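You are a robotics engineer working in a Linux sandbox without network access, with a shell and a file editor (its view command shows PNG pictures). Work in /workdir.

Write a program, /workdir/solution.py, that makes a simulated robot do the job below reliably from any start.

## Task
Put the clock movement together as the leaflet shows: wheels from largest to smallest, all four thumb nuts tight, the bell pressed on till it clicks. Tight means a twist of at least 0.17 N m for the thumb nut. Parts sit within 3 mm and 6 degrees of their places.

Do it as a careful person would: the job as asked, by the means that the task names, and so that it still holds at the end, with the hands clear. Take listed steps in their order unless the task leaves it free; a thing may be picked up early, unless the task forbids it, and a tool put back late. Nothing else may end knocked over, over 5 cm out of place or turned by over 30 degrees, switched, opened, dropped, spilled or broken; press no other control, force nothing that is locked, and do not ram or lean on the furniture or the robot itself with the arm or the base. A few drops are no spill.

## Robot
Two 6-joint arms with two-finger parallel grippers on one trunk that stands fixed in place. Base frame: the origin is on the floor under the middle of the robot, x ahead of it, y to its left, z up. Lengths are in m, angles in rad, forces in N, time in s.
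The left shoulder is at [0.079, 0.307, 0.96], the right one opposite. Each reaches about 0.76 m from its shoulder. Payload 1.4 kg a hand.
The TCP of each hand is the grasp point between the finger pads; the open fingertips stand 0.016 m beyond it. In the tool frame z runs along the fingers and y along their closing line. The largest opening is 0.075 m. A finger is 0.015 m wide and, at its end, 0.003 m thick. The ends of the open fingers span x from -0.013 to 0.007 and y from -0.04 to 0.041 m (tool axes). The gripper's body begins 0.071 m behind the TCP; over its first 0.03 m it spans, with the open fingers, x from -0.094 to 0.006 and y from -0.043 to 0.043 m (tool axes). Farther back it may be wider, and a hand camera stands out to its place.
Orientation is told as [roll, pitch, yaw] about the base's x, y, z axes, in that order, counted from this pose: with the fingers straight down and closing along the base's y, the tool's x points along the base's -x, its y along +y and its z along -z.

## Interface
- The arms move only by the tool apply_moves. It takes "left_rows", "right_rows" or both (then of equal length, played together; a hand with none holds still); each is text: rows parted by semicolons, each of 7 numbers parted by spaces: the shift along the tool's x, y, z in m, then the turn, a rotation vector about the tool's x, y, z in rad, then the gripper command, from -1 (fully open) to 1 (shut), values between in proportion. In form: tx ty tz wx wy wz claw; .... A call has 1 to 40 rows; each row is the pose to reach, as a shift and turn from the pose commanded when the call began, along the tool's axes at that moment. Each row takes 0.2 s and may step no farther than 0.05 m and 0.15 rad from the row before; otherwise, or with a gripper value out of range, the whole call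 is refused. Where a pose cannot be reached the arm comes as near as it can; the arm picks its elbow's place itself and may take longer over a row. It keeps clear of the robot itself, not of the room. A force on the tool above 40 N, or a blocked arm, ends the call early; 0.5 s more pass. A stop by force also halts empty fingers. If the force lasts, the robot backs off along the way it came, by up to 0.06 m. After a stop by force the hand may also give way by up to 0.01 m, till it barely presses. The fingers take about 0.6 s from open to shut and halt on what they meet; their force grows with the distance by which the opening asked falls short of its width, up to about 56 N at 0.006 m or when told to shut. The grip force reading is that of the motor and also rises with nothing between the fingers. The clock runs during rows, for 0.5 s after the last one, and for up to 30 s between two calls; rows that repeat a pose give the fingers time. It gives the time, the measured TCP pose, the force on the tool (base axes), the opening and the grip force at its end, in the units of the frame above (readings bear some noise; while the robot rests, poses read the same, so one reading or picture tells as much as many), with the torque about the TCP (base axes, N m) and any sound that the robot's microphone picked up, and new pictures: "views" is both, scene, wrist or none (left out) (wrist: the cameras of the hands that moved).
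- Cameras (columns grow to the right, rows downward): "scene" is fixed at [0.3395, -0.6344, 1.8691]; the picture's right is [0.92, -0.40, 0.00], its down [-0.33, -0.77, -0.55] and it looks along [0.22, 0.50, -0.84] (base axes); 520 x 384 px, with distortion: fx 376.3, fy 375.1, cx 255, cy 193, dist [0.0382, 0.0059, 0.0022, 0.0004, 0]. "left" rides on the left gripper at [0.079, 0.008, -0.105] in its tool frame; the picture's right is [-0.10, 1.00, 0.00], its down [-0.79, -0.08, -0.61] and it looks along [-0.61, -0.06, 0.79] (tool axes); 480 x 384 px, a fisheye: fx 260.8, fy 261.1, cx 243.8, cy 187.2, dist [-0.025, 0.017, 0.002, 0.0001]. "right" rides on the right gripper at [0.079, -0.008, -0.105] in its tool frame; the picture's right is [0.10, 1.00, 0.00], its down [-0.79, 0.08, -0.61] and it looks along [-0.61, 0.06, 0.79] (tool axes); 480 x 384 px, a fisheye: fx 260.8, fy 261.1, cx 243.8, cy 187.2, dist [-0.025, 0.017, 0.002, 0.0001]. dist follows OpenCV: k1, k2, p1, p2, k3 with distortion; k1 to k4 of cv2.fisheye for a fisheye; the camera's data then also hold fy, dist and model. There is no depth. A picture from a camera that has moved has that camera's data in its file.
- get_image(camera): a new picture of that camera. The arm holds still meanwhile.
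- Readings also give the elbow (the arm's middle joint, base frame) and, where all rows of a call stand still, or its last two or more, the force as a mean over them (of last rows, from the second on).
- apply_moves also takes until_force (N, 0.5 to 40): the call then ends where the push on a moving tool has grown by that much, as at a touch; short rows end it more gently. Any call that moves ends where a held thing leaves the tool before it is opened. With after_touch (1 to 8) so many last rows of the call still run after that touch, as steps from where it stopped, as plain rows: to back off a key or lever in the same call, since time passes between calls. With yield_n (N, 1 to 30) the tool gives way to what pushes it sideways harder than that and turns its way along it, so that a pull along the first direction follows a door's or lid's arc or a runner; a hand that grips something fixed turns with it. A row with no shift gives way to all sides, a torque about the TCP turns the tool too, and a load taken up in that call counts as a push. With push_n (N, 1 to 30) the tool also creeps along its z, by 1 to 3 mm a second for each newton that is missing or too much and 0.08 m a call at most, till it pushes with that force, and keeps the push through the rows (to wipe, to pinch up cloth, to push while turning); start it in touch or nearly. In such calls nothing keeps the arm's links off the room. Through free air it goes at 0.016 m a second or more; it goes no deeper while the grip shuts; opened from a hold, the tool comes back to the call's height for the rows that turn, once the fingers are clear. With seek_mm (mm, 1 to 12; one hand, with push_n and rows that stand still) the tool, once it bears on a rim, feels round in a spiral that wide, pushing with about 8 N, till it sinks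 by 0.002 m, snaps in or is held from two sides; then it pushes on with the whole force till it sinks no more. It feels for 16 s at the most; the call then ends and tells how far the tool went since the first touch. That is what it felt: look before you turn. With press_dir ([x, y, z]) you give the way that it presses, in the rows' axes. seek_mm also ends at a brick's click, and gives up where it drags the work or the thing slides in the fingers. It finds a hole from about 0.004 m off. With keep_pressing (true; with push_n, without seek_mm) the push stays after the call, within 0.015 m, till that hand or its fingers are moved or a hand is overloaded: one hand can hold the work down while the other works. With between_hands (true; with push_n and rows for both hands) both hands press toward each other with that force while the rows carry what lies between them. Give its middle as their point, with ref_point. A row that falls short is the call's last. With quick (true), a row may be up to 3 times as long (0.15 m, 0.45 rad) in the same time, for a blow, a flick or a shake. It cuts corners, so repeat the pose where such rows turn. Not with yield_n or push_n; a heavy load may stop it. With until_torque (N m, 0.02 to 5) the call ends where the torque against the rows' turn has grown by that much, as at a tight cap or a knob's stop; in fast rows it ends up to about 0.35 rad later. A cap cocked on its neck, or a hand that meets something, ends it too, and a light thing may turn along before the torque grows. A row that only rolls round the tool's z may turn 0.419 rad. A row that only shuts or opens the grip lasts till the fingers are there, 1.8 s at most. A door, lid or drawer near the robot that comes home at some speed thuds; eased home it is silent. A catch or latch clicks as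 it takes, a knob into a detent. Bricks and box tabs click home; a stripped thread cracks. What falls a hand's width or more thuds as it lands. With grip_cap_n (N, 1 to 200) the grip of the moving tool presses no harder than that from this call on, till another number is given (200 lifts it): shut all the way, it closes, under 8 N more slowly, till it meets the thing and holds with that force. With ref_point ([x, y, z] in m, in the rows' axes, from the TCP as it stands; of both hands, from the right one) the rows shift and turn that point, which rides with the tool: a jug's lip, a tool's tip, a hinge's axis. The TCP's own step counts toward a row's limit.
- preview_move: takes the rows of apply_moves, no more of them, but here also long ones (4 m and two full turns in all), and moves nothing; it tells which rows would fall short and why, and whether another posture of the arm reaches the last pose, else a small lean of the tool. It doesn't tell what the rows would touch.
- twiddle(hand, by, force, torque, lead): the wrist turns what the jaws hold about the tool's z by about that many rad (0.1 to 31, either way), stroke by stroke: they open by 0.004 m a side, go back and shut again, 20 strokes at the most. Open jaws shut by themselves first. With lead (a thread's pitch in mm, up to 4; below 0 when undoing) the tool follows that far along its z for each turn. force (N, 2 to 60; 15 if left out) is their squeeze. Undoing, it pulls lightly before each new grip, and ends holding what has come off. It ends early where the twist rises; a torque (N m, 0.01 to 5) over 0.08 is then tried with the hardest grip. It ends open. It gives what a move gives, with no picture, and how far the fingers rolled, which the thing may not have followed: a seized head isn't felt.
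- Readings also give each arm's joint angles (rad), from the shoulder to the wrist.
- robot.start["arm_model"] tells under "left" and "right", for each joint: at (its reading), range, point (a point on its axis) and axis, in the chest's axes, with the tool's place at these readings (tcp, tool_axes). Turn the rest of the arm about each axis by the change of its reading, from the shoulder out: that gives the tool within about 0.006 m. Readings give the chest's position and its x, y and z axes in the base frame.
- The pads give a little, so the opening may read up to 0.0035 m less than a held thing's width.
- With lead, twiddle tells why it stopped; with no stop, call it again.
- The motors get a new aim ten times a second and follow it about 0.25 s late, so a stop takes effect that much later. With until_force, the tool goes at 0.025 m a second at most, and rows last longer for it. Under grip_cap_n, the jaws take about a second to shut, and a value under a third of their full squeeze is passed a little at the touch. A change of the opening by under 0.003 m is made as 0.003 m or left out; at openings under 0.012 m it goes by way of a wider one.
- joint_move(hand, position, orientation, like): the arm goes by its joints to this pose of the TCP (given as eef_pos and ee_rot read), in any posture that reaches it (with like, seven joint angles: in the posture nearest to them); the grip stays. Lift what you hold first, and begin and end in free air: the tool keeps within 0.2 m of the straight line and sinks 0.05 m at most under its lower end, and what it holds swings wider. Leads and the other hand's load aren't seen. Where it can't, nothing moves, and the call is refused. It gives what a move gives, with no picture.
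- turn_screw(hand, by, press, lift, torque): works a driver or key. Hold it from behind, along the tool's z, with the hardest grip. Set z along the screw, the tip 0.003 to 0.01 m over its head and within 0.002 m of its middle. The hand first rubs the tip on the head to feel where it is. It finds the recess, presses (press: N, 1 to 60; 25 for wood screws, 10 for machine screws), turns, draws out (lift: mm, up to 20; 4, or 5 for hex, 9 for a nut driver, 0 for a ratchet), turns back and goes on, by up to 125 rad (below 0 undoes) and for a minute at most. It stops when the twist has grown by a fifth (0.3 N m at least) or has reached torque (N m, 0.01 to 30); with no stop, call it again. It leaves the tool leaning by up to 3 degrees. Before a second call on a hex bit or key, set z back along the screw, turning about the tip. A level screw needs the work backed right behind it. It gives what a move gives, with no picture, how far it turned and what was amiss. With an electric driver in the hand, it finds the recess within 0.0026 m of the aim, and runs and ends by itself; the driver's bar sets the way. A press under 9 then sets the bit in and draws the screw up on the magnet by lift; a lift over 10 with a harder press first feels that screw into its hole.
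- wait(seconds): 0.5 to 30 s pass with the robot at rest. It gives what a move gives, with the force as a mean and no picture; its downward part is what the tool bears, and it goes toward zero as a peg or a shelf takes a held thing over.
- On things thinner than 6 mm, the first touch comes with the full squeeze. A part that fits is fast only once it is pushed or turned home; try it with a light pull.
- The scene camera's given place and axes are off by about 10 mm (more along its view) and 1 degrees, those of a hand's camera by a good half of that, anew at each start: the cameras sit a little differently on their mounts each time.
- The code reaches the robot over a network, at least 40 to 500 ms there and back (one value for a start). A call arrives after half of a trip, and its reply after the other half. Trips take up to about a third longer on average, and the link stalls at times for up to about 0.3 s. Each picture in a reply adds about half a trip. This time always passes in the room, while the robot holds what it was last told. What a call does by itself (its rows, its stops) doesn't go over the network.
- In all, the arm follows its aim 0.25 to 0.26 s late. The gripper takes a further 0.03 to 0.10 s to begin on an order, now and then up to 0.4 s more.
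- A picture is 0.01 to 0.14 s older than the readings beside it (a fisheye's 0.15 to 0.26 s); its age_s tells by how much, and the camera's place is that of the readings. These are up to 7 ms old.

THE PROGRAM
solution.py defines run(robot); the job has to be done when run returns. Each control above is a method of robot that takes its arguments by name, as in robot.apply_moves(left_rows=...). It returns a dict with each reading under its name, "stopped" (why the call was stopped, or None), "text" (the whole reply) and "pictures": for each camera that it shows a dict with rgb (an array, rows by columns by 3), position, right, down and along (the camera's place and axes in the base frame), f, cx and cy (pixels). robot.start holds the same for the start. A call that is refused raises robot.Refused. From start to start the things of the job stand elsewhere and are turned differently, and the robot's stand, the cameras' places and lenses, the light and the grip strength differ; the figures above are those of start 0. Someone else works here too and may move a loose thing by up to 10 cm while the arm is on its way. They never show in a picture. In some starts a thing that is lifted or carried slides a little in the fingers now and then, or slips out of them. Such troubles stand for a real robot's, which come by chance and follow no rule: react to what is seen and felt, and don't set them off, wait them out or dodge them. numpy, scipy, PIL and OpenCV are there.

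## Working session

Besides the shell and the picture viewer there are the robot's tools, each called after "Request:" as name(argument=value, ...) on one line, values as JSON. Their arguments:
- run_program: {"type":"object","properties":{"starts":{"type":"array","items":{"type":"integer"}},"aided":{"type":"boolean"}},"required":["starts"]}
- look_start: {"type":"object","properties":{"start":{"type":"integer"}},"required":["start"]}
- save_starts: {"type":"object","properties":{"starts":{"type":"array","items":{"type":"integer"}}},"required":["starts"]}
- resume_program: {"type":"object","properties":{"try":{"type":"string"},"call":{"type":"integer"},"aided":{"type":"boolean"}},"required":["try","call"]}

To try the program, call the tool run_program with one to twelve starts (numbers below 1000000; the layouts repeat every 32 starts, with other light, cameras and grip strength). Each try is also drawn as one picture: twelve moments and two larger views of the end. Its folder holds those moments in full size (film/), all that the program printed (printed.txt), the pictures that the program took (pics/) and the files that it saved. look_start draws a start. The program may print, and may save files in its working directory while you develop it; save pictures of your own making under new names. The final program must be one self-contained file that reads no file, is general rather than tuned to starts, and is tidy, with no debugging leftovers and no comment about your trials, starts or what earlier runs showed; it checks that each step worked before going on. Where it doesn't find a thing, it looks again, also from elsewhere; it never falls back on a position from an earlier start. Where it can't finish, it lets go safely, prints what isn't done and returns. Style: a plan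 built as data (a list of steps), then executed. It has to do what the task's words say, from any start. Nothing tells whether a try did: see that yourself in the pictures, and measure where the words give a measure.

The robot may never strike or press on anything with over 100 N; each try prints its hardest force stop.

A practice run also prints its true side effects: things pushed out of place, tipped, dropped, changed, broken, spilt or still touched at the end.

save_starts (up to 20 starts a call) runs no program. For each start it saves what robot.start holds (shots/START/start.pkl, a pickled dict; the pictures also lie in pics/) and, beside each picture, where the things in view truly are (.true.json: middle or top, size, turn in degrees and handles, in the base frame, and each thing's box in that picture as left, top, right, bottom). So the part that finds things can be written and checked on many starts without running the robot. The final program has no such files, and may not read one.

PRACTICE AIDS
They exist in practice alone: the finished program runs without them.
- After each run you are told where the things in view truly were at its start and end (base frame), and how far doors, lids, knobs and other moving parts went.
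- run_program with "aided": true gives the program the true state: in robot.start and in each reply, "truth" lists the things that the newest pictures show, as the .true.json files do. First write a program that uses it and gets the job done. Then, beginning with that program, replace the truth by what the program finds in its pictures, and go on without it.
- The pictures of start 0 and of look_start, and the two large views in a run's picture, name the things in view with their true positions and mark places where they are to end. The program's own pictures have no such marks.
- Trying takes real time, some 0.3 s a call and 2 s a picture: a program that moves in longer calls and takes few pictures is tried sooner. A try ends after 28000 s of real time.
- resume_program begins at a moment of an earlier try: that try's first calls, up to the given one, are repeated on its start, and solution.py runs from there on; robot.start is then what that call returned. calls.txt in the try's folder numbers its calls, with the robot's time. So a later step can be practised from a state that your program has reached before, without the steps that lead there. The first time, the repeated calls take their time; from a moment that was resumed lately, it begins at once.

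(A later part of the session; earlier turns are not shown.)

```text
truly, parts that move: sewing drawer number six slides from 0 (shut) to 133 (open) mm: 0 at the start, 0 to 0 on the way, 0 at the end; sewing drawer number ten slides from 0 (shut) to 133 (open) mm: 0 at the start, 0 to 0 on the way, -0 at the end; sewing drawer number eight slides from 0 (shut) to 133 (open) mm: 0 at the start, 0 to 0 on the way, 0 at the end; sewing drawer number seven slides from 0 (shut) to 133 (open) mm: 0 at the start, 0 to 0 on the way, 0 at the end; sewing drawer number thirteen slides from 0 (shut) to 133 (open) mm: 0 at the start, 0 to 0 on the way, 0 at the end; sewing drawer number three slides from 0 (shut) to 133 (open) mm: 0 at the start, 0 to 0 on the way, 0 at the end; desk fan vanes turns from 0 (shut) to 180 (open) degrees: 0 at the start, 0 to 0 on the way, 0 at the end; top desk drawer slides from 0 (shut) to 351 (open) mm: 0 at the start, 0 to 0 on the way, 0 at the end
Trouble with "screw thumb nut 3 tight": the right arm was stopped (stopped in row 4 (right hand): the held thing left the tool; the commanded pose is now the measured one)
Trouble with "press the bell on": the right arm was stopped (stopped in row 4 (right hand): the held thing left the tool; the commanded pose is now the measured one)
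The clock movement is put together.

start 3206: the program ran to its end; ended at 2650 s after 894 calls; force stops 0; side effects: none; picture: runs/031_start3206/film.png
truly, at the start (base frame, m): clock back plate middle [0.366, 0.016, 0.803], turned -97.0 degrees; spring barrel middle [0.473, 0.31, 0.788], turned -69.0 degrees; large wheel middle [0.445, 0.381, 0.788], turned -69.0 degrees; middle wheel middle [0.499, 0.241, 0.788], turned -69.0 degrees; small wheel middle [0.522, 0.183, 0.788], turned -69.0 degrees; blued pillar middle [0.389, 0.338, 0.789], turned -69.0 degrees; blued pillar middle [0.409, 0.286, 0.789], turned -69.0 degrees; blued pillar middle [0.429, 0.234, 0.789], turned -69.0 degrees; blued pillar middle [0.449, 0.181, 0.789], turned -69.0 degrees; clock front plate middle [0.484, -0.37, 0.776], turned 50.0 degrees; thumb nut middle [0.543, -0.037, 0.767], turned -39.0 degrees; thumb nut middle [0.327, -0.388, 0.767], turned 157.0 degrees; thumb nut middle [0.473, -0.01, 0.767], turned 66.0 degrees; thumb nut middle [0.424, -0.248, 0.767], turned -141.0 degrees; copper bell middle [0.489, -0.209, 0.774], turned -97.0 degrees; plate rest middle [0.388, -0.155, 0.765], turned -90.0 degrees
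truly, at the end (base frame, m): clock back plate middle [0.365, 0.017, 0.803], turned -97.0 degrees; spring barrel middle [0.367, 0.053, 0.811], turned -108.0 degrees; large wheel middle [0.376, 0.02, 0.811], turned -153.0 degrees; middle wheel middle [0.354, 0.0, 0.811], turned -108.0 degrees; small wheel middle [0.368, -0.023, 0.811], turned -103.0 degrees; blued pillar middle [0.319, -0.038, 0.812], turned -126.0 degrees; blued pillar middle [0.333, 0.081, 0.812], turned -106.0 degrees; blued pillar middle [0.398, -0.048, 0.812], turned -105.0 degrees; blued pillar middle [0.412, 0.071, 0.812], turned -85.0 degrees; clock front plate middle [0.365, 0.018, 0.849], turned 83.0 degrees; thumb nut middle [0.412, 0.072, 0.843], turned -58.0 degrees; thumb nut middle [0.318, -0.038, 0.843], turned -159.0 degrees; thumb nut middle [0.333, 0.081, 0.843], turned 35.0 degrees; thumb nut middle [0.398, -0.048, 0.843], turned -141.0 degrees; copper bell middle [0.365, 0.018, 0.859], turned -61.0 degrees; green baize board middle [0.452, 0.273, 0.772], turned -69.0 degrees
truly, parts that move: sewing drawer number ten slides from 0 (shut) to 133 (open) mm: 0 at the start, 0 to 0 on the way, 0 at the end; sewing drawer number seven slides from 0 (shut) to 133 (open) mm: 0 at the start, 0 to 0 on the way, 0 at the end; sewing drawer number eight slides from 0 (shut) to 133 (open) mm: 0 at the start, 0 to 0 on the way, 0 at the end; sewing drawer number five slides from 0 (shut) to 133 (open) mm: 0 at the start, 0 to 0 on the way, 0 at the end; sewing drawer number thirteen slides from 0 (shut) to 133 (open) mm: 0 at the start, 0 to 0 on the way, 0 at the end; sewing drawer number three slides from 0 (shut) to 133 (open) mm: 0 at the start, 0 to 0 on the way, 0 at the end; top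 desk drawer slides from 0 (shut) to 351 (open) mm: 0 at the start, 0 to 0 on the way, 0 at the end
Trouble with "screw thumb nut 1 tight": the thumb nut is not where it was
The clock movement is put together.

start 3207: the program ran to its end; ended at 2531 s after 935 calls; force stops 0; side effects: none; picture: runs/031_start3207/film.png
truly, at the start (base frame, m): clock back plate middle [0.537, -0.125, 0.803], turned -16.0 degrees; spring barrel middle [0.521, 0.147, 0.788], turned -75.0 degrees; large wheel middle [0.501, 0.221, 0.788], turned -75.0 degrees; middle wheel middle [0.539, 0.076, 0.788], turned -75.0 degrees; small wheel middle [0.555, 0.015, 0.788], turned -75.0 degrees; blued pillar middle [0.44, 0.185, 0.789], turned -75.0 degrees; blued pillar middle [0.455, 0.13, 0.789], turned -75.0 degrees; blued pillar middle [0.469, 0.076, 0.789], turned -75.0 degrees; blued pillar middle [0.483, 0.022, 0.789], turned -75.0 degrees; clock front plate middle [0.425, -0.317, 0.786], turned -104.0 degrees; thumb nut middle [0.525, -0.274, 0.767], turned -107.0 degrees; thumb nut middle [0.436, -0.499, 0.767], turned -89.0 degrees; thumb nut middle [0.622, -0.326, 0.767], turned 132.0 degrees; thumb nut middle [0.533, -0.561, 0.767], turned 101.0 degrees; copper bell middle [0.408, -0.577, 0.774], turned 52.0 degrees; plate rest middle [0.438, -0.305, 0.765], turned -90.0 degrees
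truly, at the end (base frame, m): clock back plate middle [0.393, -0.111, 0.803], turned -91.0 degrees; spring barrel middle [0.391, -0.075, 0.811], turned -106.0 degrees; large wheel middle [0.404, -0.107, 0.811], turned -124.0 degrees; middle wheel middle [0.383, -0.129, 0.811], turned -98.0 degrees; small wheel middle [0.399, -0.15, 0.811], turned -98.0 degrees; blued pillar middle [0.353, -0.17, 0.812], turned -122.0 degrees; blued pillar middle [0.354, -0.051, 0.812], turned -101.0 degrees; blued pillar middle [0.433, -0.171, 0.812], turned -97.0 degrees; blued pillar middle [0.434, -0.051, 0.812], turned -80.0 degrees; clock front plate middle [0.393, -0.11, 0.849], turned -90.0 degrees; thumb nut middle [0.354, -0.05, 0.843], turned -91.0 degrees; thumb nut middle [0.352, -0.17, 0.843], turned 16.0 degrees; thumb nut middle [0.434, -0.051, 0.843], turned 148.0 degrees; thumb nut middle [0.432, -0.171, 0.843], turned -151.0 degrees; copper bell middle [0.393, -0.11, 0.859], turned 116.0 degrees; plate rest middle [0.438, -0.305, 0.765], turned -90.0 degrees
truly, parts that move: sewing drawer number eight slides from 0 (shut) to 133 (open) mm: 0 at the start, 0 to 0 on the way, 0 at the end; top desk drawer slides from 0 (shut) to 351 (open) mm: 0 at the start, 0 to 0 on the way, 0 at the end; sewing drawer number six slides from 0 (shut) to 133 (open) mm: 0 at the start, 0 to 0 on the way, 0 at the end; sewing drawer number one slides from 0 (shut) to 133 (open) mm: 0 at the start, 0 to 0 on the way, 0 at the end; sewing drawer number nine slides from 0 (shut) to 133 (open) mm: 0 at the start, 0 to 0 on the way, 0 at the end; sewing drawer number fourteen slides from 0 (shut) to 133 (open) mm: 0 at the start, 0 to 0 on the way, 0 at the end; sewing drawer number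 four slides from 0 (shut) to 133 (open) mm: 0 at the start, 0 to 0 on the way, 0 at the end; sewing drawer number ten slides from 0 (shut) to 133 (open) mm: 0 at the start, 0 to 0 on the way, 0 at the end
The clock movement is put together.

start 3208: the program ran to its end; ended at 3099 s after 1187 calls; force stops 0; side effects: none; picture: runs/031_start3208/film.png
truly, at the start (base frame, m): clock back plate middle [0.467, 0.027, 0.803], turned -149.0 degrees; spring barrel middle [0.548, 0.297, 0.788], turned -90.0 degrees; large wheel middle [0.548, 0.374, 0.788], turned -90.0 degrees; middle wheel middle [0.548, 0.224, 0.788], turned -90.0 degrees; small wheel middle [0.547, 0.161, 0.788], turned -90.0 degrees; blued pillar middle [0.48, 0.355, 0.789], turned -90.0 degrees; blued pillar middle [0.48, 0.299, 0.789], turned -90.0 degrees; blued pillar middle [0.48, 0.243, 0.789], turned -90.0 degrees; blued pillar middle [0.479, 0.187, 0.789], turned -90.0 degrees; clock front plate middle [0.44, -0.163, 0.786], turned -94.0 degrees; thumb nut middle [0.634, -0.119, 0.767], turned -10.0 degrees; thumb nut middle [0.46, -0.307, 0.767], turned -138.0 degrees; thumb nut middle [0.55, -0.251, 0.767], turned 73.0 degrees; thumb nut middle [0.607, -0.227, 0.767], turned -15.0 degrees; copper bell middle [0.577, -0.394, 0.774], turned -70.0 degrees; green baize board middle [0.518, 0.269, 0.772], turned -90.0 degrees
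truly, at the end (base frame, m): clock back plate middle [0.414, -0.011, 0.803], turned 179.0 degrees; spring barrel middle [0.45, -0.009, 0.811], turned -131.0 degrees; large wheel middle [0.419, -0.022, 0.811], turned -101.0 degrees; middle wheel middle [0.396, -0.001, 0.811], turned -117.0 degrees; small wheel middle [0.375, -0.017, 0.811], turned -51.0 degrees; blued pillar middle [0.354, -0.05, 0.812], turned -153.0 degrees; blued pillar middle [0.474, -0.052, 0.812], turned -115.0 degrees; clock front plate middle [0.415, -0.01, 0.849], turned -1.0 degrees; thumb nut middle [0.473, -0.052, 0.843], turned 74.0 degrees; thumb nut middle [0.355, 0.03, 0.843], turned -23.0 degrees; thumb nut middle [0.353, -0.05, 0.843], turned 175.0 degrees; thumb nut middle [0.475, 0.028, 0.843], turned 22.0 degrees; copper bell middle [0.415, -0.01, 0.859], turned -30.0 degrees; green baize board middle [0.513, 0.27, 0.772], turned -90.0 degrees; plate rest middle [0.44, -0.163, 0.765], turned -94.0 degrees; desk fan vanes middle [0.653, -0.65, 1.025], turned to 0.0 degrees (shut 0.0, open 180.0)
truly, parts that move: sewing drawer number ten slides from 0 (shut) to 133 (open) mm: 0 at the start, 0 to 0 on the way, 0 at the end; sewing drawer number three slides from 0 (shut) to 133 (open) mm: 0 at the start, 0 to 0 on the way, 0 at the end; sewing drawer number eight slides from 0 (shut) to 133 (open) mm: 0 at the start, 0 to 0 on the way, 0 at the end; sewing drawer number nine slides from 0 (shut) to 133 (open) mm: 0 at the start, 0 to 0 on the way, 0 at the end; sewing drawer number four slides from 0 (shut) to 133 (open) mm: 0 at the start, 0 to 0 on the way, 0 at the end; sewing drawer number five slides from 0 (shut) to 133 (open) mm: 0 at the start, 0 to 0 on the way, 0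 at the end; top desk drawer slides from 0 (shut) to 351 (open) mm: 0 at the start, 0 to 0 on the way, 0 at the end; desk fan vanes turns from 0 (shut) to 180 (open) degrees: 0 at the start, 0 to 0 on the way, 0 at the end
Trouble with "put pillar 2 on its stud": the pillar does not sit on its seat
Trouble with "put pillar 2 on its stud": the pillar is not where it was
The clock movement is put together.

start 3209: the program ran to its end; ended at 4256 s after 1930 calls; force stops 0; side effects: none; picture: runs/031_start3209/film.png
truly, at the start (base frame, m): clock back plate middle [0.594, 0.082, 0.803], turned 21.0 degrees; spring barrel middle [0.515, 0.372, 0.788], turned -75.0 degrees; large wheel middle [0.495, 0.446, 0.788], turned -75.0 degrees; middle wheel middle [0.533, 0.301, 0.788], turned -75.0 degrees; small wheel middle [0.549, 0.24, 0.788], turned -75.0 degrees; blued pillar middle [0.435, 0.41, 0.789], turned -75.0 degrees; blued pillar middle [0.449, 0.356, 0.789], turned -75.0 degrees; blued pillar middle [0.463, 0.301, 0.789], turned -75.0 degrees; blued pillar middle [0.477, 0.247, 0.789], turned -75.0 degrees; clock front plate middle [0.462, -0.137, 0.786], turned -99.0 degrees; thumb nut middle [0.59, -0.157, 0.767], turned -102.0 degrees; thumb nut middle [0.658, -0.237, 0.767], turned -90.0 degrees; thumb nut middle [0.686, -0.162, 0.767], turned 69.0 degrees; thumb nut middle [0.683, -0.059, 0.767], turned -173.0 degrees; copper bell middle [0.479, -0.339, 0.774], turned -68.0 degrees; green baize board middle [0.493, 0.337, 0.772], turned -75.0 degrees
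truly, at the end (base frame, m): clock back plate middle [0.439, 0.037, 0.803], turned 101.0 degrees; spring barrel middle [0.449, 0.003, 0.811], turned -123.0 degrees; large wheel middle [0.412, 0.02, 0.809], turned -69.0 degrees; middle wheel middle [0.446, 0.057, 0.811], turned -109.0 degrees; small wheel middle [0.425, 0.075, 0.811], turned -102.0 degrees; blued pillar middle [0.389, 0.089, 0.812], turned -127.0 degrees; blued pillar middle [0.412, -0.029, 0.812], turned -129.0 degrees; blued pillar middle [0.468, 0.104, 0.812], turned -101.0 degrees; blued pillar middle [0.49, -0.014, 0.812], turned -106.0 degrees; clock front plate middle [0.439, 0.038, 0.849], turned -79.0 degrees; thumb nut middle [0.389, 0.089, 0.843], turned -85.0 degrees; thumb nut middle [0.412, -0.029, 0.843], turned -90.0 degrees; thumb nut middle [0.467, 0.104, 0.843], turned 66.0 degrees; thumb nut middle [0.49, -0.014, 0.843], turned 173.0 degrees; copper bell middle [0.439, 0.038, 0.859], turned -20.0 degrees; green baize board middle [0.483, 0.344, 0.772], turned -77.0 degrees
truly, parts that move: sewing drawer number ten slides from 0 (shut) to 133 (open) mm: 0 at the start, 0 to 0 on the way, 0 at the end; sewing drawer number nine slides from 0 (shut) to 133 (open) mm: 0 at the start, 0 to 0 on the way, 0 at the end; sewing drawer number three slides from 0 (shut) to 133 (open) mm: 0 at the start, 0 to 0 on the way, 0 at the end; sewing drawer number four slides from 0 (shut) to 133 (open) mm: 0 at the start, 0 to 0 on the way, 0 at the end
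Trouble with "put the large wheel on its pin": the large wheel did not go over its pin
Trouble with "put the large wheel on its pin": the large wheel did not go over its pin
Trouble with "put the large wheel on its pin": the large wheel did not go over its pin
Trouble with "put the large wheel on its pin": the large wheel did not go over its pin
Trouble with "screw thumb nut 3 tight": the right arm was stopped (stopped in row 4 (right hand): the held thing left the tool; the commanded pose is now the measured one)
Trouble with "screw thumb nut 3 tight": the right arm was stopped (stopped in row 6 (right hand): the held thing left the tool; the commanded pose is now the measured one)
The clock movement is put together.

start 3210: the program ran to its end; ended at 4484 s after 1863 calls; force stops 0; side effects: none; picture: runs/031_start3210/film.png
truly, at the start (base frame, m): clock back plate middle [0.571, 0.012, 0.803], turned -171.0 degrees; spring barrel middle [0.565, 0.271, 0.788], turned -94.0 degrees; large wheel middle [0.57, 0.348, 0.788], turned -94.0 degrees; middle wheel middle [0.56, 0.198, 0.788], turned -94.0 degrees; small wheel middle [0.555, 0.136, 0.788], turned -94.0 degrees; blued pillar middle [0.501, 0.333, 0.789], turned -94.0 degrees; blued pillar middle [0.497, 0.277, 0.789], turned -94.0 degrees; blued pillar middle [0.493, 0.221, 0.789], turned -94.0 degrees; blued pillar middle [0.489, 0.165, 0.789], turned -94.0 degrees; clock front plate middle [0.653, -0.169, 0.782], turned -133.0 degrees; thumb nut middle [0.719, -0.342, 0.767], turned 89.0 degrees; thumb nut middle [0.573, -0.423, 0.767], turned 8.0 degrees; thumb nut middle [0.467, -0.105, 0.767], turned -143.0 degrees; thumb nut middle [0.521, -0.311, 0.767], turned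 48.0 degrees; copper bell middle [0.541, -0.482, 0.774], turned 35.0 degrees; plate rest middle [0.538, -0.205, 0.765], turned -90.0 degrees
truly, at the end (base frame, m): clock back plate middle [0.515, 0.037, 0.803], turned -176.0 degrees; spring barrel middle [0.551, 0.042, 0.811], turned -118.0 degrees; large wheel middle [0.521, 0.027, 0.811], turned -123.0 degrees; middle wheel middle [0.496, 0.046, 0.811], turned -110.0 degrees; small wheel middle [0.477, 0.028, 0.811], turned -40.0 degrees; blued pillar middle [0.572, 0.082, 0.812], turned -123.0 degrees; blued pillar middle [0.453, 0.072, 0.812], turned -119.0 degrees; blued pillar middle [0.459, -0.007, 0.812], turned -122.0 degrees; blued pillar middle [0.578, 0.002, 0.812], turned -120.0 degrees; clock front plate middle [0.516, 0.037, 0.849], turned -176.0 degrees; thumb nut middle [0.578, 0.002, 0.843], turned 28.0 degrees; thumb nut middle [0.572, 0.082, 0.843], turned 14.0 degrees; thumb nut middle [0.452, 0.073, 0.843], turned -131.0 degrees; thumb nut middle [0.459, -0.007, 0.843], turned 66.0 degrees; copper bell middle [0.516, 0.037, 0.859], turned 83.0 degrees; green baize board middle [0.526, 0.246, 0.772], turned -94.0 degrees
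truly, parts that move: sewing drawer number nine slides from 0 (shut) to 133 (open) mm: 0 at the start, 0 to 0 on the way, 0 at the end; sewing drawer number four slides from 0 (shut) to 133 (open) mm: 0 at the start, 0 to 0 on the way, 0 at the end; sewing drawer number ten slides from 0 (shut) to 133 (open) mm: 0 at the start, 0 to 0 on the way, 0 at the end; sewing drawer number seven slides from 0 (shut) to 133 (open) mm: 0 at the start, 0 to 0 on the way, 0 at the end; sewing drawer number two slides from 0 (shut) to 133 (open) mm: 0 at the start, 0 to 0 on the way, 0 at the end; top desk drawer slides from 0 (shut) to 351 (open) mm: 0 at the start, 0 to 0 on the way, 0 at the end; desk fan speed dial turns from 0 (shut) to 120 (open) degrees: 0 at the start, 0 to 0 on the way, 0 at the end
Trouble with "screw thumb nut 1 tight": the thumb nut is beside its stud
Trouble with "screw thumb nut 1 tight": the thumb nut does not sit on its seat
Trouble with "screw thumb nut 1 tight": the thumb nut is not where it was
The clock movement is put together.

start 3211: the program ran to its end; ended at 2783 s after 987 calls; force stops 0; side effects: none; picture: runs/031_start3211/film.png
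truly, at the start (base frame, m): clock back plate middle [0.486, -0.045, 0.803], turned -2.0 degrees; spring barrel middle [0.493, 0.2, 0.788], turned -113.0 degrees; large wheel middle [0.523, 0.271, 0.788], turned -113.0 degrees; middle wheel middle [0.465, 0.133, 0.788], turned -113.0 degrees; small wheel middle [0.44, 0.075, 0.788], turned -113.0 degrees; blued pillar middle [0.453, 0.279, 0.789], turned -113.0 degrees; blued pillar middle [0.431, 0.227, 0.789], turned -113.0 degrees; blued pillar middle [0.409, 0.176, 0.789], turned -113.0 degrees; blued pillar middle [0.387, 0.124, 0.789], turned -113.0 degrees; clock front plate middle [0.44, -0.208, 0.786], turned -109.0 degrees; thumb nut middle [0.361, -0.365, 0.767], turned 5.0 degrees; thumb nut middle [0.561, -0.364, 0.767], turned -47.0 degrees; thumb nut middle [0.57, -0.162, 0.767], turned 57.0 degrees; thumb nut middle [0.316, -0.439, 0.767], turned -102.0 degrees; copper bell middle [0.418, -0.422, 0.774], turned 3.0 degrees; plate rest middle [0.44, -0.208, 0.765], turned -109.0 degrees
truly, at the end (base frame, m): clock back plate middle [0.37, -0.018, 0.803], turned -11.0 degrees; spring barrel middle [0.335, -0.013, 0.811], turned -151.0 degrees; large wheel middle [0.368, -0.007, 0.811], turned -107.0 degrees; middle wheel middle [0.386, -0.031, 0.811], turned -136.0 degrees; small wheel middle [0.41, -0.019, 0.811], turned -81.0 degrees; blued pillar middle [0.437, 0.009, 0.812], turned -149.0 degrees; blued pillar middle [0.422, -0.069, 0.812], turned -148.0 degrees; blued pillar middle [0.319, 0.031, 0.812], turned -129.0 degrees; clock front plate middle [0.371, -0.018, 0.849], turned -11.0 degrees; thumb nut middle [0.319, 0.032, 0.843], turned 104.0 degrees; thumb nut middle [0.422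, -0.069, 0.843], turned 78.0 degrees; thumb nut middle [0.437, 0.01, 0.843], turned 61.0 degrees; thumb nut middle [0.304, -0.047, 0.843], turned -38.0 degrees; copper bell middle [0.371, -0.018, 0.859], turned 46.0 degrees; plate rest middle [0.44, -0.208, 0.765], turned -109.0 degrees; green baize board middle [0.448, 0.187, 0.772], turned -113.0 degrees
truly, parts that move: sewing drawer number ten slides from 0 (shut) to 133 (open) mm: 0 at the start, 0 to 0 on the way, 0 at the end; desk fan speed dial turns from 0 (shut) to 120 (open) degrees: 0 at the start, 0 to 0 on the way, 0 at the end; sewing drawer number seven slides from 0 (shut) to 133 (open) mm: 0 at the start, 0 to 0 on the way, 0 at the end; sewing drawer number six slides from 0 (shut) to 133 (open) mm: 0 at the start, 0 to 0 on the way, 0 at the end; sewing drawer number eight slides from 0 (shut) to 133 (open) mm: 0 at the start, 0 to 0 on the way, 0 at the end; sewing drawer number nine slides from 0 (shut) to 133 (open) mm: 0 at the start, 0 to 0 on the way, 0 at the end; sewing drawer number four slides from 0 (shut) to 133 (open) mm: 0 at the start, 0 to 0 on the way, 0 at the end
Trouble with "put the front plate on": the back plate is not where it was
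Trouble with "screw thumb nut 1 tight": the thumb nut is not where it was
Trouble with "screw thumb nut 3 tight": the right arm was stopped (stopped in row 5 (right hand): the held thing left the tool; the commanded pose is now the measured one)
The clock movement is put together.

start 3212: the program ran to its end; ended at 2759 s after 862 calls; force stops 0; side effects: none; picture: runs/031_start3212/film.png
truly, at the start (base frame, m): clock back plate middle [0.405, 0.088, 0.803], turned 90.0 degrees; spring barrel middle [0.433, 0.352, 0.788], turned -111.0 degrees; large wheel middle [0.46, 0.424, 0.788], turned -111.0 degrees; middle wheel middle [0.407, 0.283, 0.788], turned -111.0 degrees; small wheel middle [0.385, 0.224, 0.788], turned -111.0 degrees; blued pillar middle [0.39, 0.429, 0.789], turned -111.0 degrees; blued pillar middle [0.37, 0.376, 0.789], turned -111.0 degrees; blued pillar middle [0.35, 0.324, 0.789], turned -111.0 degrees; blued pillar middle [0.33, 0.272, 0.789], turned -111.0 degrees; clock front plate middle [0.473, -0.144, 0.776], turned -180.0 degrees; thumb nut middle [0.425, -0.231, 0.767], turned -41.0 degrees; thumb nut middle [0.514, 0.009, 0.767], turned -70.0 degrees; thumb nut middle [0.31, -0.31, 0.767], turned 2.0 degrees; thumb nut middle [0.416, -0.393, 0.767], turned 69.0 degrees; copper bell middle [0.343, -0.226, 0.774], turned -101.0 degrees; plate rest middle [0.338, -0.105, 0.765], turned -90.0 degrees
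truly, at the end (base frame, m): clock back plate middle [0.376, 0.037, 0.803], turned 90.0 degrees; spring barrel middle [0.378, 0.001, 0.811], turned -158.0 degrees; large wheel middle [0.365, 0.033, 0.811], turned 179.0 degrees; middle wheel middle [0.386, 0.055, 0.811], turned -148.0 degrees; small wheel middle [0.37, 0.077, 0.811], turned -136.0 degrees; blued pillar middle [0.417, 0.097, 0.812], turned -164.0 degrees; blued pillar middle [0.416, -0.023, 0.812], turned -168.0 degrees; blued pillar middle [0.337, 0.098, 0.812], turned -151.0 degrees; blued pillar middle [0.336, -0.022, 0.812], turned -161.0 degrees; clock front plate middle [0.377, 0.038, 0.849], turned -90.0 degrees; thumb nut middle [0.415, -0.023, 0.843], turned 52.0 degrees; thumb nut middle [0.416, 0.097, 0.843], turned 11.0 degrees; thumb nut middle [0.335, -0.023, 0.843], turned 116.0 degrees; thumb nut middle [0.336, 0.097, 0.843], turned -84.0 degrees; copper bell middle [0.377, 0.038, 0.859], turned -68.0 degrees; green baize board middle [0.392, 0.336, 0.772], turned -111.0 degrees
truly, parts that move: sewing drawer number ten slides from 0 (shut) to 133 (open) mm: 0 at the start, 0 to 0 on the way, 0 at the end; sewing drawer number seven slides from 0 (shut) to 133 (open) mm: 0 at the start, 0 to 0 on the way, 0 at the end; sewing drawer number six slides from 0 (shut) to 133 (open) mm: 0 at the start, 0 to 0 on the way, 0 at the end; sewing drawer number eight slides from 0 (shut) to 133 (open) mm: 0 at the start, 0 to 0 on the way, 0 at the end; sewing drawer number nine slides from 0 (shut) to 133 (open) mm: 0 at the start, 0 to 0 on the way, 0 at the end; sewing drawer number three slides from 0 (shut) to 133 (open) mm: 0 at the start, 0 to 0 on the way, 0 at the end; desk fan speed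 dial turns from 0 (shut) to 120 (open) degrees: 0 at the start, 0 to 0 on the way, 0 at the end; sewing drawer number five slides from 0 (shut) to 133 (open) mm: 0 at the start, 0 to 0 on the way, 0 at the end
Trouble with "screw thumb nut 3 tight": the thumb nut is not where it was
The clock movement is put together.

start 3213: the program ran to its end; ended at 2926 s after 1008 calls; force stops 0; side effects: none; picture: runs/031_start3213/film.png
truly, at the start (base frame, m): clock back plate middle [0.424, -0.016, 0.803], turned -94.0 degrees; spring barrel middle [0.56, 0.248, 0.788], turned -97.0 degrees; large wheel middle [0.57, 0.324, 0.788], turned -97.0 degrees; middle wheel middle [0.551, 0.175, 0.788], turned -97.0 degrees; small wheel middle [0.543, 0.113, 0.788], turned -97.0 degrees; blued pillar middle [0.5, 0.313, 0.789], turned -97.0 degrees; blued pillar middle [0.493, 0.257, 0.789], turned -97.0 degrees; blued pillar middle [0.486, 0.201, 0.789], turned -97.0 degrees; blued pillar middle [0.479, 0.146, 0.789], turned -97.0 degrees; clock front plate middle [0.59, -0.178, 0.776], turned 9.0 degrees; thumb nut middle [0.558, -0.27, 0.767], turned 0.0 degrees; thumb nut middle [0.413, -0.406, 0.767], turned 99.0 degrees; thumb nut middle [0.421, -0.318, 0.767], turned -117.0 degrees; thumb nut middle [0.628, -0.325, 0.767], turned 91.0 degrees; copper bell middle [0.411, -0.509, 0.774], turned -30.0 degrees; plate rest middle [0.438, -0.205, 0.765], turned -90.0 degrees
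truly, at the end (base frame, m): clock back plate middle [0.423, -0.015, 0.803], turned -94.0 degrees; spring barrel middle [0.424, 0.021, 0.811], turned -130.0 degrees; large wheel middle [0.435, -0.012, 0.811], turned -162.0 degrees; middle wheel middle [0.412, -0.033, 0.811], turned -47.0 degrees; small wheel middle [0.427, -0.055, 0.811], turned -112.0 degrees; blued pillar middle [0.459, -0.078, 0.812], turned -146.0 degrees; blued pillar middle [0.38, -0.072, 0.812], turned -143.0 degrees; blued pillar middle [0.388, 0.047, 0.812], turned -122.0 degrees; blued pillar middle [0.468, 0.042, 0.812], turned -100.0 degrees; clock front plate middle [0.423, -0.015, 0.849], turned 85.0 degrees; thumb nut middle [0.459, -0.078, 0.843], turned -5.0 degrees; thumb nut middle [0.388, 0.047, 0.843], turned -138.0 degrees; thumb nut middle [0.379, -0.072, 0.843], turned -21.0 degrees; thumb nut middle [0.468, 0.042, 0.843], turned 152.0 degrees; copper bell middle [0.423, -0.015, 0.859], turned 37.0 degrees; plate rest middle [0.438, -0.205, 0.765], turned -90.0 degrees
truly, parts that move: sewing drawer number ten slides from 0 (shut) to 133 (open) mm: 0 at the start, 0 to 0 on the way, 0 at the end; sewing drawer number six slides from 0 (shut) to 133 (open) mm: 0 at the start, 0 to 0 on the way, 0 at the end; sewing drawer number nine slides from 0 (shut) to 133 (open) mm: 0 at the start, 0 to 0 on the way, 0 at the end; sewing drawer number four slides from 0 (shut) to 133 (open) mm: 0 at the start, 0 to 0 on the way, 0 at the end; desk fan speed dial turns from 0 (shut) to 120 (open) degrees: 0 at the start, 0 to 0 on the way, 0 at the end
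The clock movement is put together.
```

```bash
cd /workdir; wc -l src/*; cat src/78_assemble.py src/80_plan.py
```

```text
   125 src/10_math.py
   348 src/20_shapes.py
   206 src/30_vision.py
   178 src/40_belief.py
    94 src/45_sight.py
   212 src/50_arm.py
   171 src/55_find.py
   156 src/60_bench.py
   111 src/65_stance.py
   305 src/70_handle.py
    91 src/72_right.py
   192 src/75_slide.py
   235 src/78_assemble.py
    59 src/80_plan.py
  2483 total
# ---------------------------------------------------------------- the steps of the job

PITCH = 1.0 * MM
MOST_TURNS = 9
TIGHT = 0.27
HARDEST_PRESS = 34


def longest_run(flags):
    """The first and the last index of the longest run of true flags."""
    runs = [[k for k, _ in run] for flag, run in groupby(enumerate(flags), lambda pair: pair[1]) if flag]
    run = max(runs, key=len, default=[0])
    return run[0], run[-1]


class Assembler(Slider):
    def far_ones_first(self, *groups):
        """Gives the first fittings of each group the far parts and the far studs, to which the near ones would bar the way."""
        def far(place):
            return -min(arm.distance_to(place) for arm in self.arms)

        for group in groups:
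            things = sorted((fitting.thing for fitting in group), key=lambda thing: far(thing.place))
            seats = sorted((fitting.seat for fitting in group), key=lambda seat: -(self.plate.pose @ seat)[0, 3])
            for fitting, thing, seat in zip(group, things, seats):
                fitting.thing, fitting.seat = thing, seat

    def seated(self, fitting):
        off = self.off_seat(fitting)
        return fitting.thing.fast or fitting.thing.bearer is self.plate and np.linalg.norm(off[:2]) < 5 * MM and off[2] < 4.5 * MM

    def stays(self, arm, thing):
        """Whether the thing that the hand has just left shows where it was put; if need be, from other sides."""
        against = 0
        for turn in None, 0.6, -0.6, 0:
            if turn is None or self.view(arm, thing.place, TRAVEL, turn):
                fit = self.look(arm, thing, thing.doubt(1, 5, 1, 1)).fits.get(thing)
                if fit and fit.score > thing.shape.needs - 0.1:
                    return True
                against += fit is not None
        return against < 2

    def mount(self, fitting):
        """Puts a thing over its pin and lets it down on its seat."""
        thing = fitting.thing
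        if self.seated(fitting):
            return
        self.stand_up(thing)
        arm, heading = self.fetch(fitting)
        self.study(arm)
        arm.sounds.clear()
        self.put_over(arm, fitting, heading)
        self.lower(arm, fitting, heading)
        self.hand_over(arm, fitting.seat)
        self.withdraw(arm, thing.width + WIDER_TO_LEAVE)
        if not self.stays(arm, thing):
            thing.lose()
        if not self.seated(fitting):
            raise Trouble(f'the {thing.name} does not sit on its seat')

    def close_movement(self, fitting):
        """Mounts the front plate. From then on the plates and all between them are looked for as one thing."""
        self.mount(fitting)
        self.plate.shape = MOVEMENT
        self.things[:] = [thing for thing in self.things if thing not in (self.front, *self.wheels, *self.pillars)]

    def turning_stance(self, nut):
        """The tilt and the headings between which a hand can turn the nut, clockwise from take to give."""
        found = []
        for arm in self.arms:
            headings = arm.heading_to(nut.place) + TURNS[2:-2]
            for tilt in TILTS:
                first, last = longest_run([self.awkwardness(arm, nut, nut.place, heading, tilt, WIDER_TO_LEAVE, 0.02) < math.inf
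                                           for heading in headings])
                if last > first + 1:
                    found.append(Stance(tilt_cost(tilt) + 60 / (last - first), arm, tilt, headings[last], headings[first]))
        if not found:
            raise Trouble('no hand can turn the thumb nut')
        return cheapest(found)

    @staticmethod
    def round_nut(stance, nut, heading, up=0.0):
        return pinching(nut.place + UP * (nut.pinch + up), heading, stance.tilt)

    def arc(self, stance, nut, first, last, up=0.0):
        headings = np.linspace(first, last, int(abs(last - first) / 0.11) + 2)[1:]
        return stance.arm.through([self.round_nut(stance, nut, heading, up) for heading in headings])

    def take_nut(self, stance, nut, heading=None):
        """Grips the nut for a stroke: from above, or swinging back with open fingers from this heading."""
        arm = stance.arm
        if heading is None:
            arm.set_opening(nut.width + 0.014)
            self.straddle(arm, nut, UP * nut.pinch, stance.take, stance.tilt, (0.018,))
        else:
            arm.set_opening(nut.width + 0.012)
            back = [arm.aim] * 4 + self.arc(stance, nut, heading, stance.take, 0.002)[:-1]
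            back.append(arm.aim_at(self.round_nut(stance, nut, stance.take)))
            self.centre(arm, nut, UP * nut.pinch, stance.take, stance.tilt, back)
        arm.shut()
        if arm.opening < nut.width / 2 and not nut.fast:
            nut.pins.clear()
            nut.lose()
        if abs(arm.opening + 0.0025 - nut.width) > 0.003:
            raise Trouble('the fingers did not close on the thumb nut as they should')

    def follow_nut(self, nut, angle):
        """Lowers the nut in the mind by what a turn should have done."""
        fall = min(angle / (2 * math.pi) * PITCH, max(0, nut.local.value[2, 3] - FRONT_TOP * MM))
        nut.local.value, nut.screwed = shifted(nut.local.value, -UP * fall), nut.screwed + angle
        nut.fast = nut.screwed > 1.5
        self.belief.loosen(nut.local, nut.doubt(0.05, 0.2, 0.01, 0))
        self.belief.loosen(self.plate.local, spread(0.2, 0, 0, 0.1))

    def leave_nut(self, arm, nut):
        arm.open(nut.width + 0.012)
        arm.lift(0.035)
        arm.sync()

    def run_down(self, stance, nut, most, idle):
        """Turns in quick strokes till the twist rises; notes the twist of the idle ones, and gives the angle turned."""
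        arm, turned, heading = stance.arm, 0, None
        while turned < most:
            self.take_nut(stance, nut, heading)
            start = arm.heading
            free = arm.send(self.arc(stance, nut, stance.take, stance.give), until_torque=0.15)
            turned += wrapped(start - arm.heading)
            self.follow_nut(nut, wrapped(start - arm.heading))
            if not free:
                break
            idle.append(arm.twist)
            heading = stance.give
        self.leave_nut(arm, nut)
        return turned

    def tighten(self, stance, nut, idle):
        """Turns in small steps. The nut is tight when a fresh grip comes up to the twist again with next to no turn."""
        arm, heading, firm = stance.arm, None, False
        for _ in range(6):
            self.take_nut(stance, nut, heading)
            start, twists = arm.heading, [0]
            for heading in np.arange(stance.take, stance.give, -0.05)[1:]:
                if not arm.send(arm.through([self.round_nut(stance, nut, heading)]) * 2):
                    break
                twists.append(arm.twist - idle)
                runs_free = np.median(twists[-9:]) < 0.04 and start - arm.heading > 0.54
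                if runs_free or min(twists[-2:]) > TIGHT - 0.04 and twists[-1] > TIGHT:
                    break
            turned = wrapped(start - arm.heading)
            self.follow_nut(nut, turned)
            was_firm, firm = firm, max(twists[-2:]) > TIGHT - 0.04
            if was_firm and firm and turned < 0.35:
                self.leave_nut(arm, nut)
                return True
            if np.median(twists[-9:]) < 0.04 and not firm:
                break
            if not arm.synced:
                self.leave_nut(arm, nut)
                heading = None
        self.leave_nut(arm, nut)
        return False

    def screw_down(self, fitting):
        nut = fitting.thing
        self.mount(fitting)
        stance, left, idle = self.turning_stance(nut), MOST_TURNS * 2 * math.pi, []
        self.study(stance.arm)
        while left > 0:
            left -= self.run_down(stance, nut, left, idle) + 1
            if self.tighten(stance, nut, float(np.clip(np.median(idle), 0, 0.2)) if idle else 0.08):
                self.watch(stance.arm, nut, 2)
                if nut.screwed < 8 * math.pi and nut.local.value[2, 3] > (FRONT_TOP + 2.5) * MM:
                    raise Trouble('the thumb nut jams above the front plate')
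                return
        raise Trouble('the thumb nut does not get tight')

    def press_home(self, fitting):
        """Presses the bell down by its knob, harder and harder, till it clicks."""
        def clicked():
            return any(word in sound for arm in self.arms for sound in arm.sounds for word in ('snap', 'click'))

        bell = fitting.thing
        self.mount(fitting)
        if clicked():
            return
        bell.fast = True
        bell.put(self.plate, fitting.seat, bell.doubt(0.4, 0.5, 0.3, 0.5))
        stance = cheapest(self.stance(arm, bell, bell.pose, bell.pose, 0.01) for arm in self.arms)
        if stance.arm is None:
            raise Trouble('no hand can press the bell')
        arm = stance.arm
        arm.set_opening(bell.width + WIDER_TO_TAKE)
        self.straddle(arm, bell, UP * bell.pinch, stance.take, stance.tilt, (0.02,))
        arm.shut()
        if abs(arm.opening + 0.0015 - bell.width) > 0.004:
            bell.lose()
            raise Trouble('the bell is not on its post')
        rest = arm.joints + arm.sag
        for force in range(4, HARDEST_PRESS + 1, 2):
            aims = arm.sweep(arm.aim, rest + arm.bias(-UP * force), 0.01)
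            if not arm.send(aims + aims[-1:]) or clicked():
                break
        self.withdraw(arm, bell.width + WIDER_TO_TAKE)
        if not clicked():
            raise Trouble('the bell has not clicked')

    def recover(self):
        """After trouble: frees the hands, takes them up, and looks for what was dropped or missed."""
        for arm in self.arms:
            if arm.held and arm.opening < arm.held.width / 2:
                self.missed.append(arm.held)
                arm.held.lose()
                arm.held = None
            if not arm.parked:
                self.shunned.append((arm, arm.pinch, arm.heading))
                self.belief.loosen(arm.offsets, np.full(6, 0.4 * DEG))
                arm.studied = False
                arm.aim, arm.sag = (arm.aim, np.zeros(6)) if arm.synced else (arm.joints, np.zeros(6))
                arm.send(arm.sweep(arm.aim, arm.joints, 0.01))
                if not arm.held:
                    arm.set_opening(max(arm.opening + 0.006 * (arm.claw > 0.9), 0.02))
                    arm.send([arm.aim] * 3)
                arm.send(arm.line(arm.raised(arm.pose, TRAVEL), 0.01))
                arm.sync()
        while self.missed:
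            self.look_for(self.missed[-1])
            self.missed.pop()

    def stand_clear(self):
        self.empty_hands()
        for arm in self.arms:
            if not arm.parked:
                self.park(arm)


# ---------------------------------------------------------------- the plan

ATTEMPTS = 8


@dataclass
class Step:
    words: str
    action: object
    details: tuple = ()


def fitting(thing, at, seat, top):
    return Fitting(thing, pose(np.array([*at, seat]) * MM), (top - seat) * MM)


def make_plan(job):
    wheels = [fitting(wheel, at, PLATE_TOP, PIN_TOP) for wheel, at in zip(job.wheels, PINS)]
    pillars = [fitting(pillar, at, PLATE_TOP, STUD_TOP) for pillar, at in zip(job.pillars, STUDS)]
    front = fitting(job.front, (0, 0), FRONT_SEAT, STUD_TOP + 0.5)
    nuts = [fitting(nut, at, THREAD_START, STUD_TOP) for nut, at in zip(job.nuts, STUDS)]
    bell = fitting(job.bell, (0, 0), BELL_SEAT, BELL_SEAT + 10)
    return [
        Step('find the parts', job.survey),
        Step('bring the back plate within reach', job.slide_plate, ([*wheels, *pillars, front, *nuts, bell],)),
        Step('share out the pillars and the nuts', job.far_ones_first, (pillars, nuts)),
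        *(Step(f'put the {wheel.thing.name} on its pin', job.mount, (wheel,)) for wheel in wheels),
        *(Step(f'put pillar {k} on its stud', job.mount, (pillar,)) for k, pillar in enumerate(pillars, 1)),
        Step('put the front plate on', job.close_movement, (front,)),
        *(Step(f'screw thumb nut {k} tight', job.screw_down, (nut,)) for k, nut in enumerate(nuts, 1)),
        Step('press the bell on', job.press_home, (bell,)),
        Step('take the hands clear', job.stand_clear),
    ]


def attempt(job, step, tries, troubled=False):
    """Does a step; after trouble it puts things in order and tries again. Tells whether the step worked."""
    for _ in range(tries):
        try:
            if troubled:
                job.recover()
            step.action(*step.details)
            return True
        except (Trouble, job.robot.Refused, ValueError) as trouble:
            print(f'Trouble with "{step.words}": {trouble}')
            troubled = True
    return False


def run(robot):
    job = Assembler(robot)
    plan = make_plan(job)
    for done, step in enumerate(plan):
        if not attempt(job, step, ATTEMPTS):
            job.missed.clear()
            attempt(job, plan[-1], 3, True)
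            print('Not done: ' + '; '.join(step.words for step in plan[done:-1]))
            return
    print('The clock movement is put together.')
```

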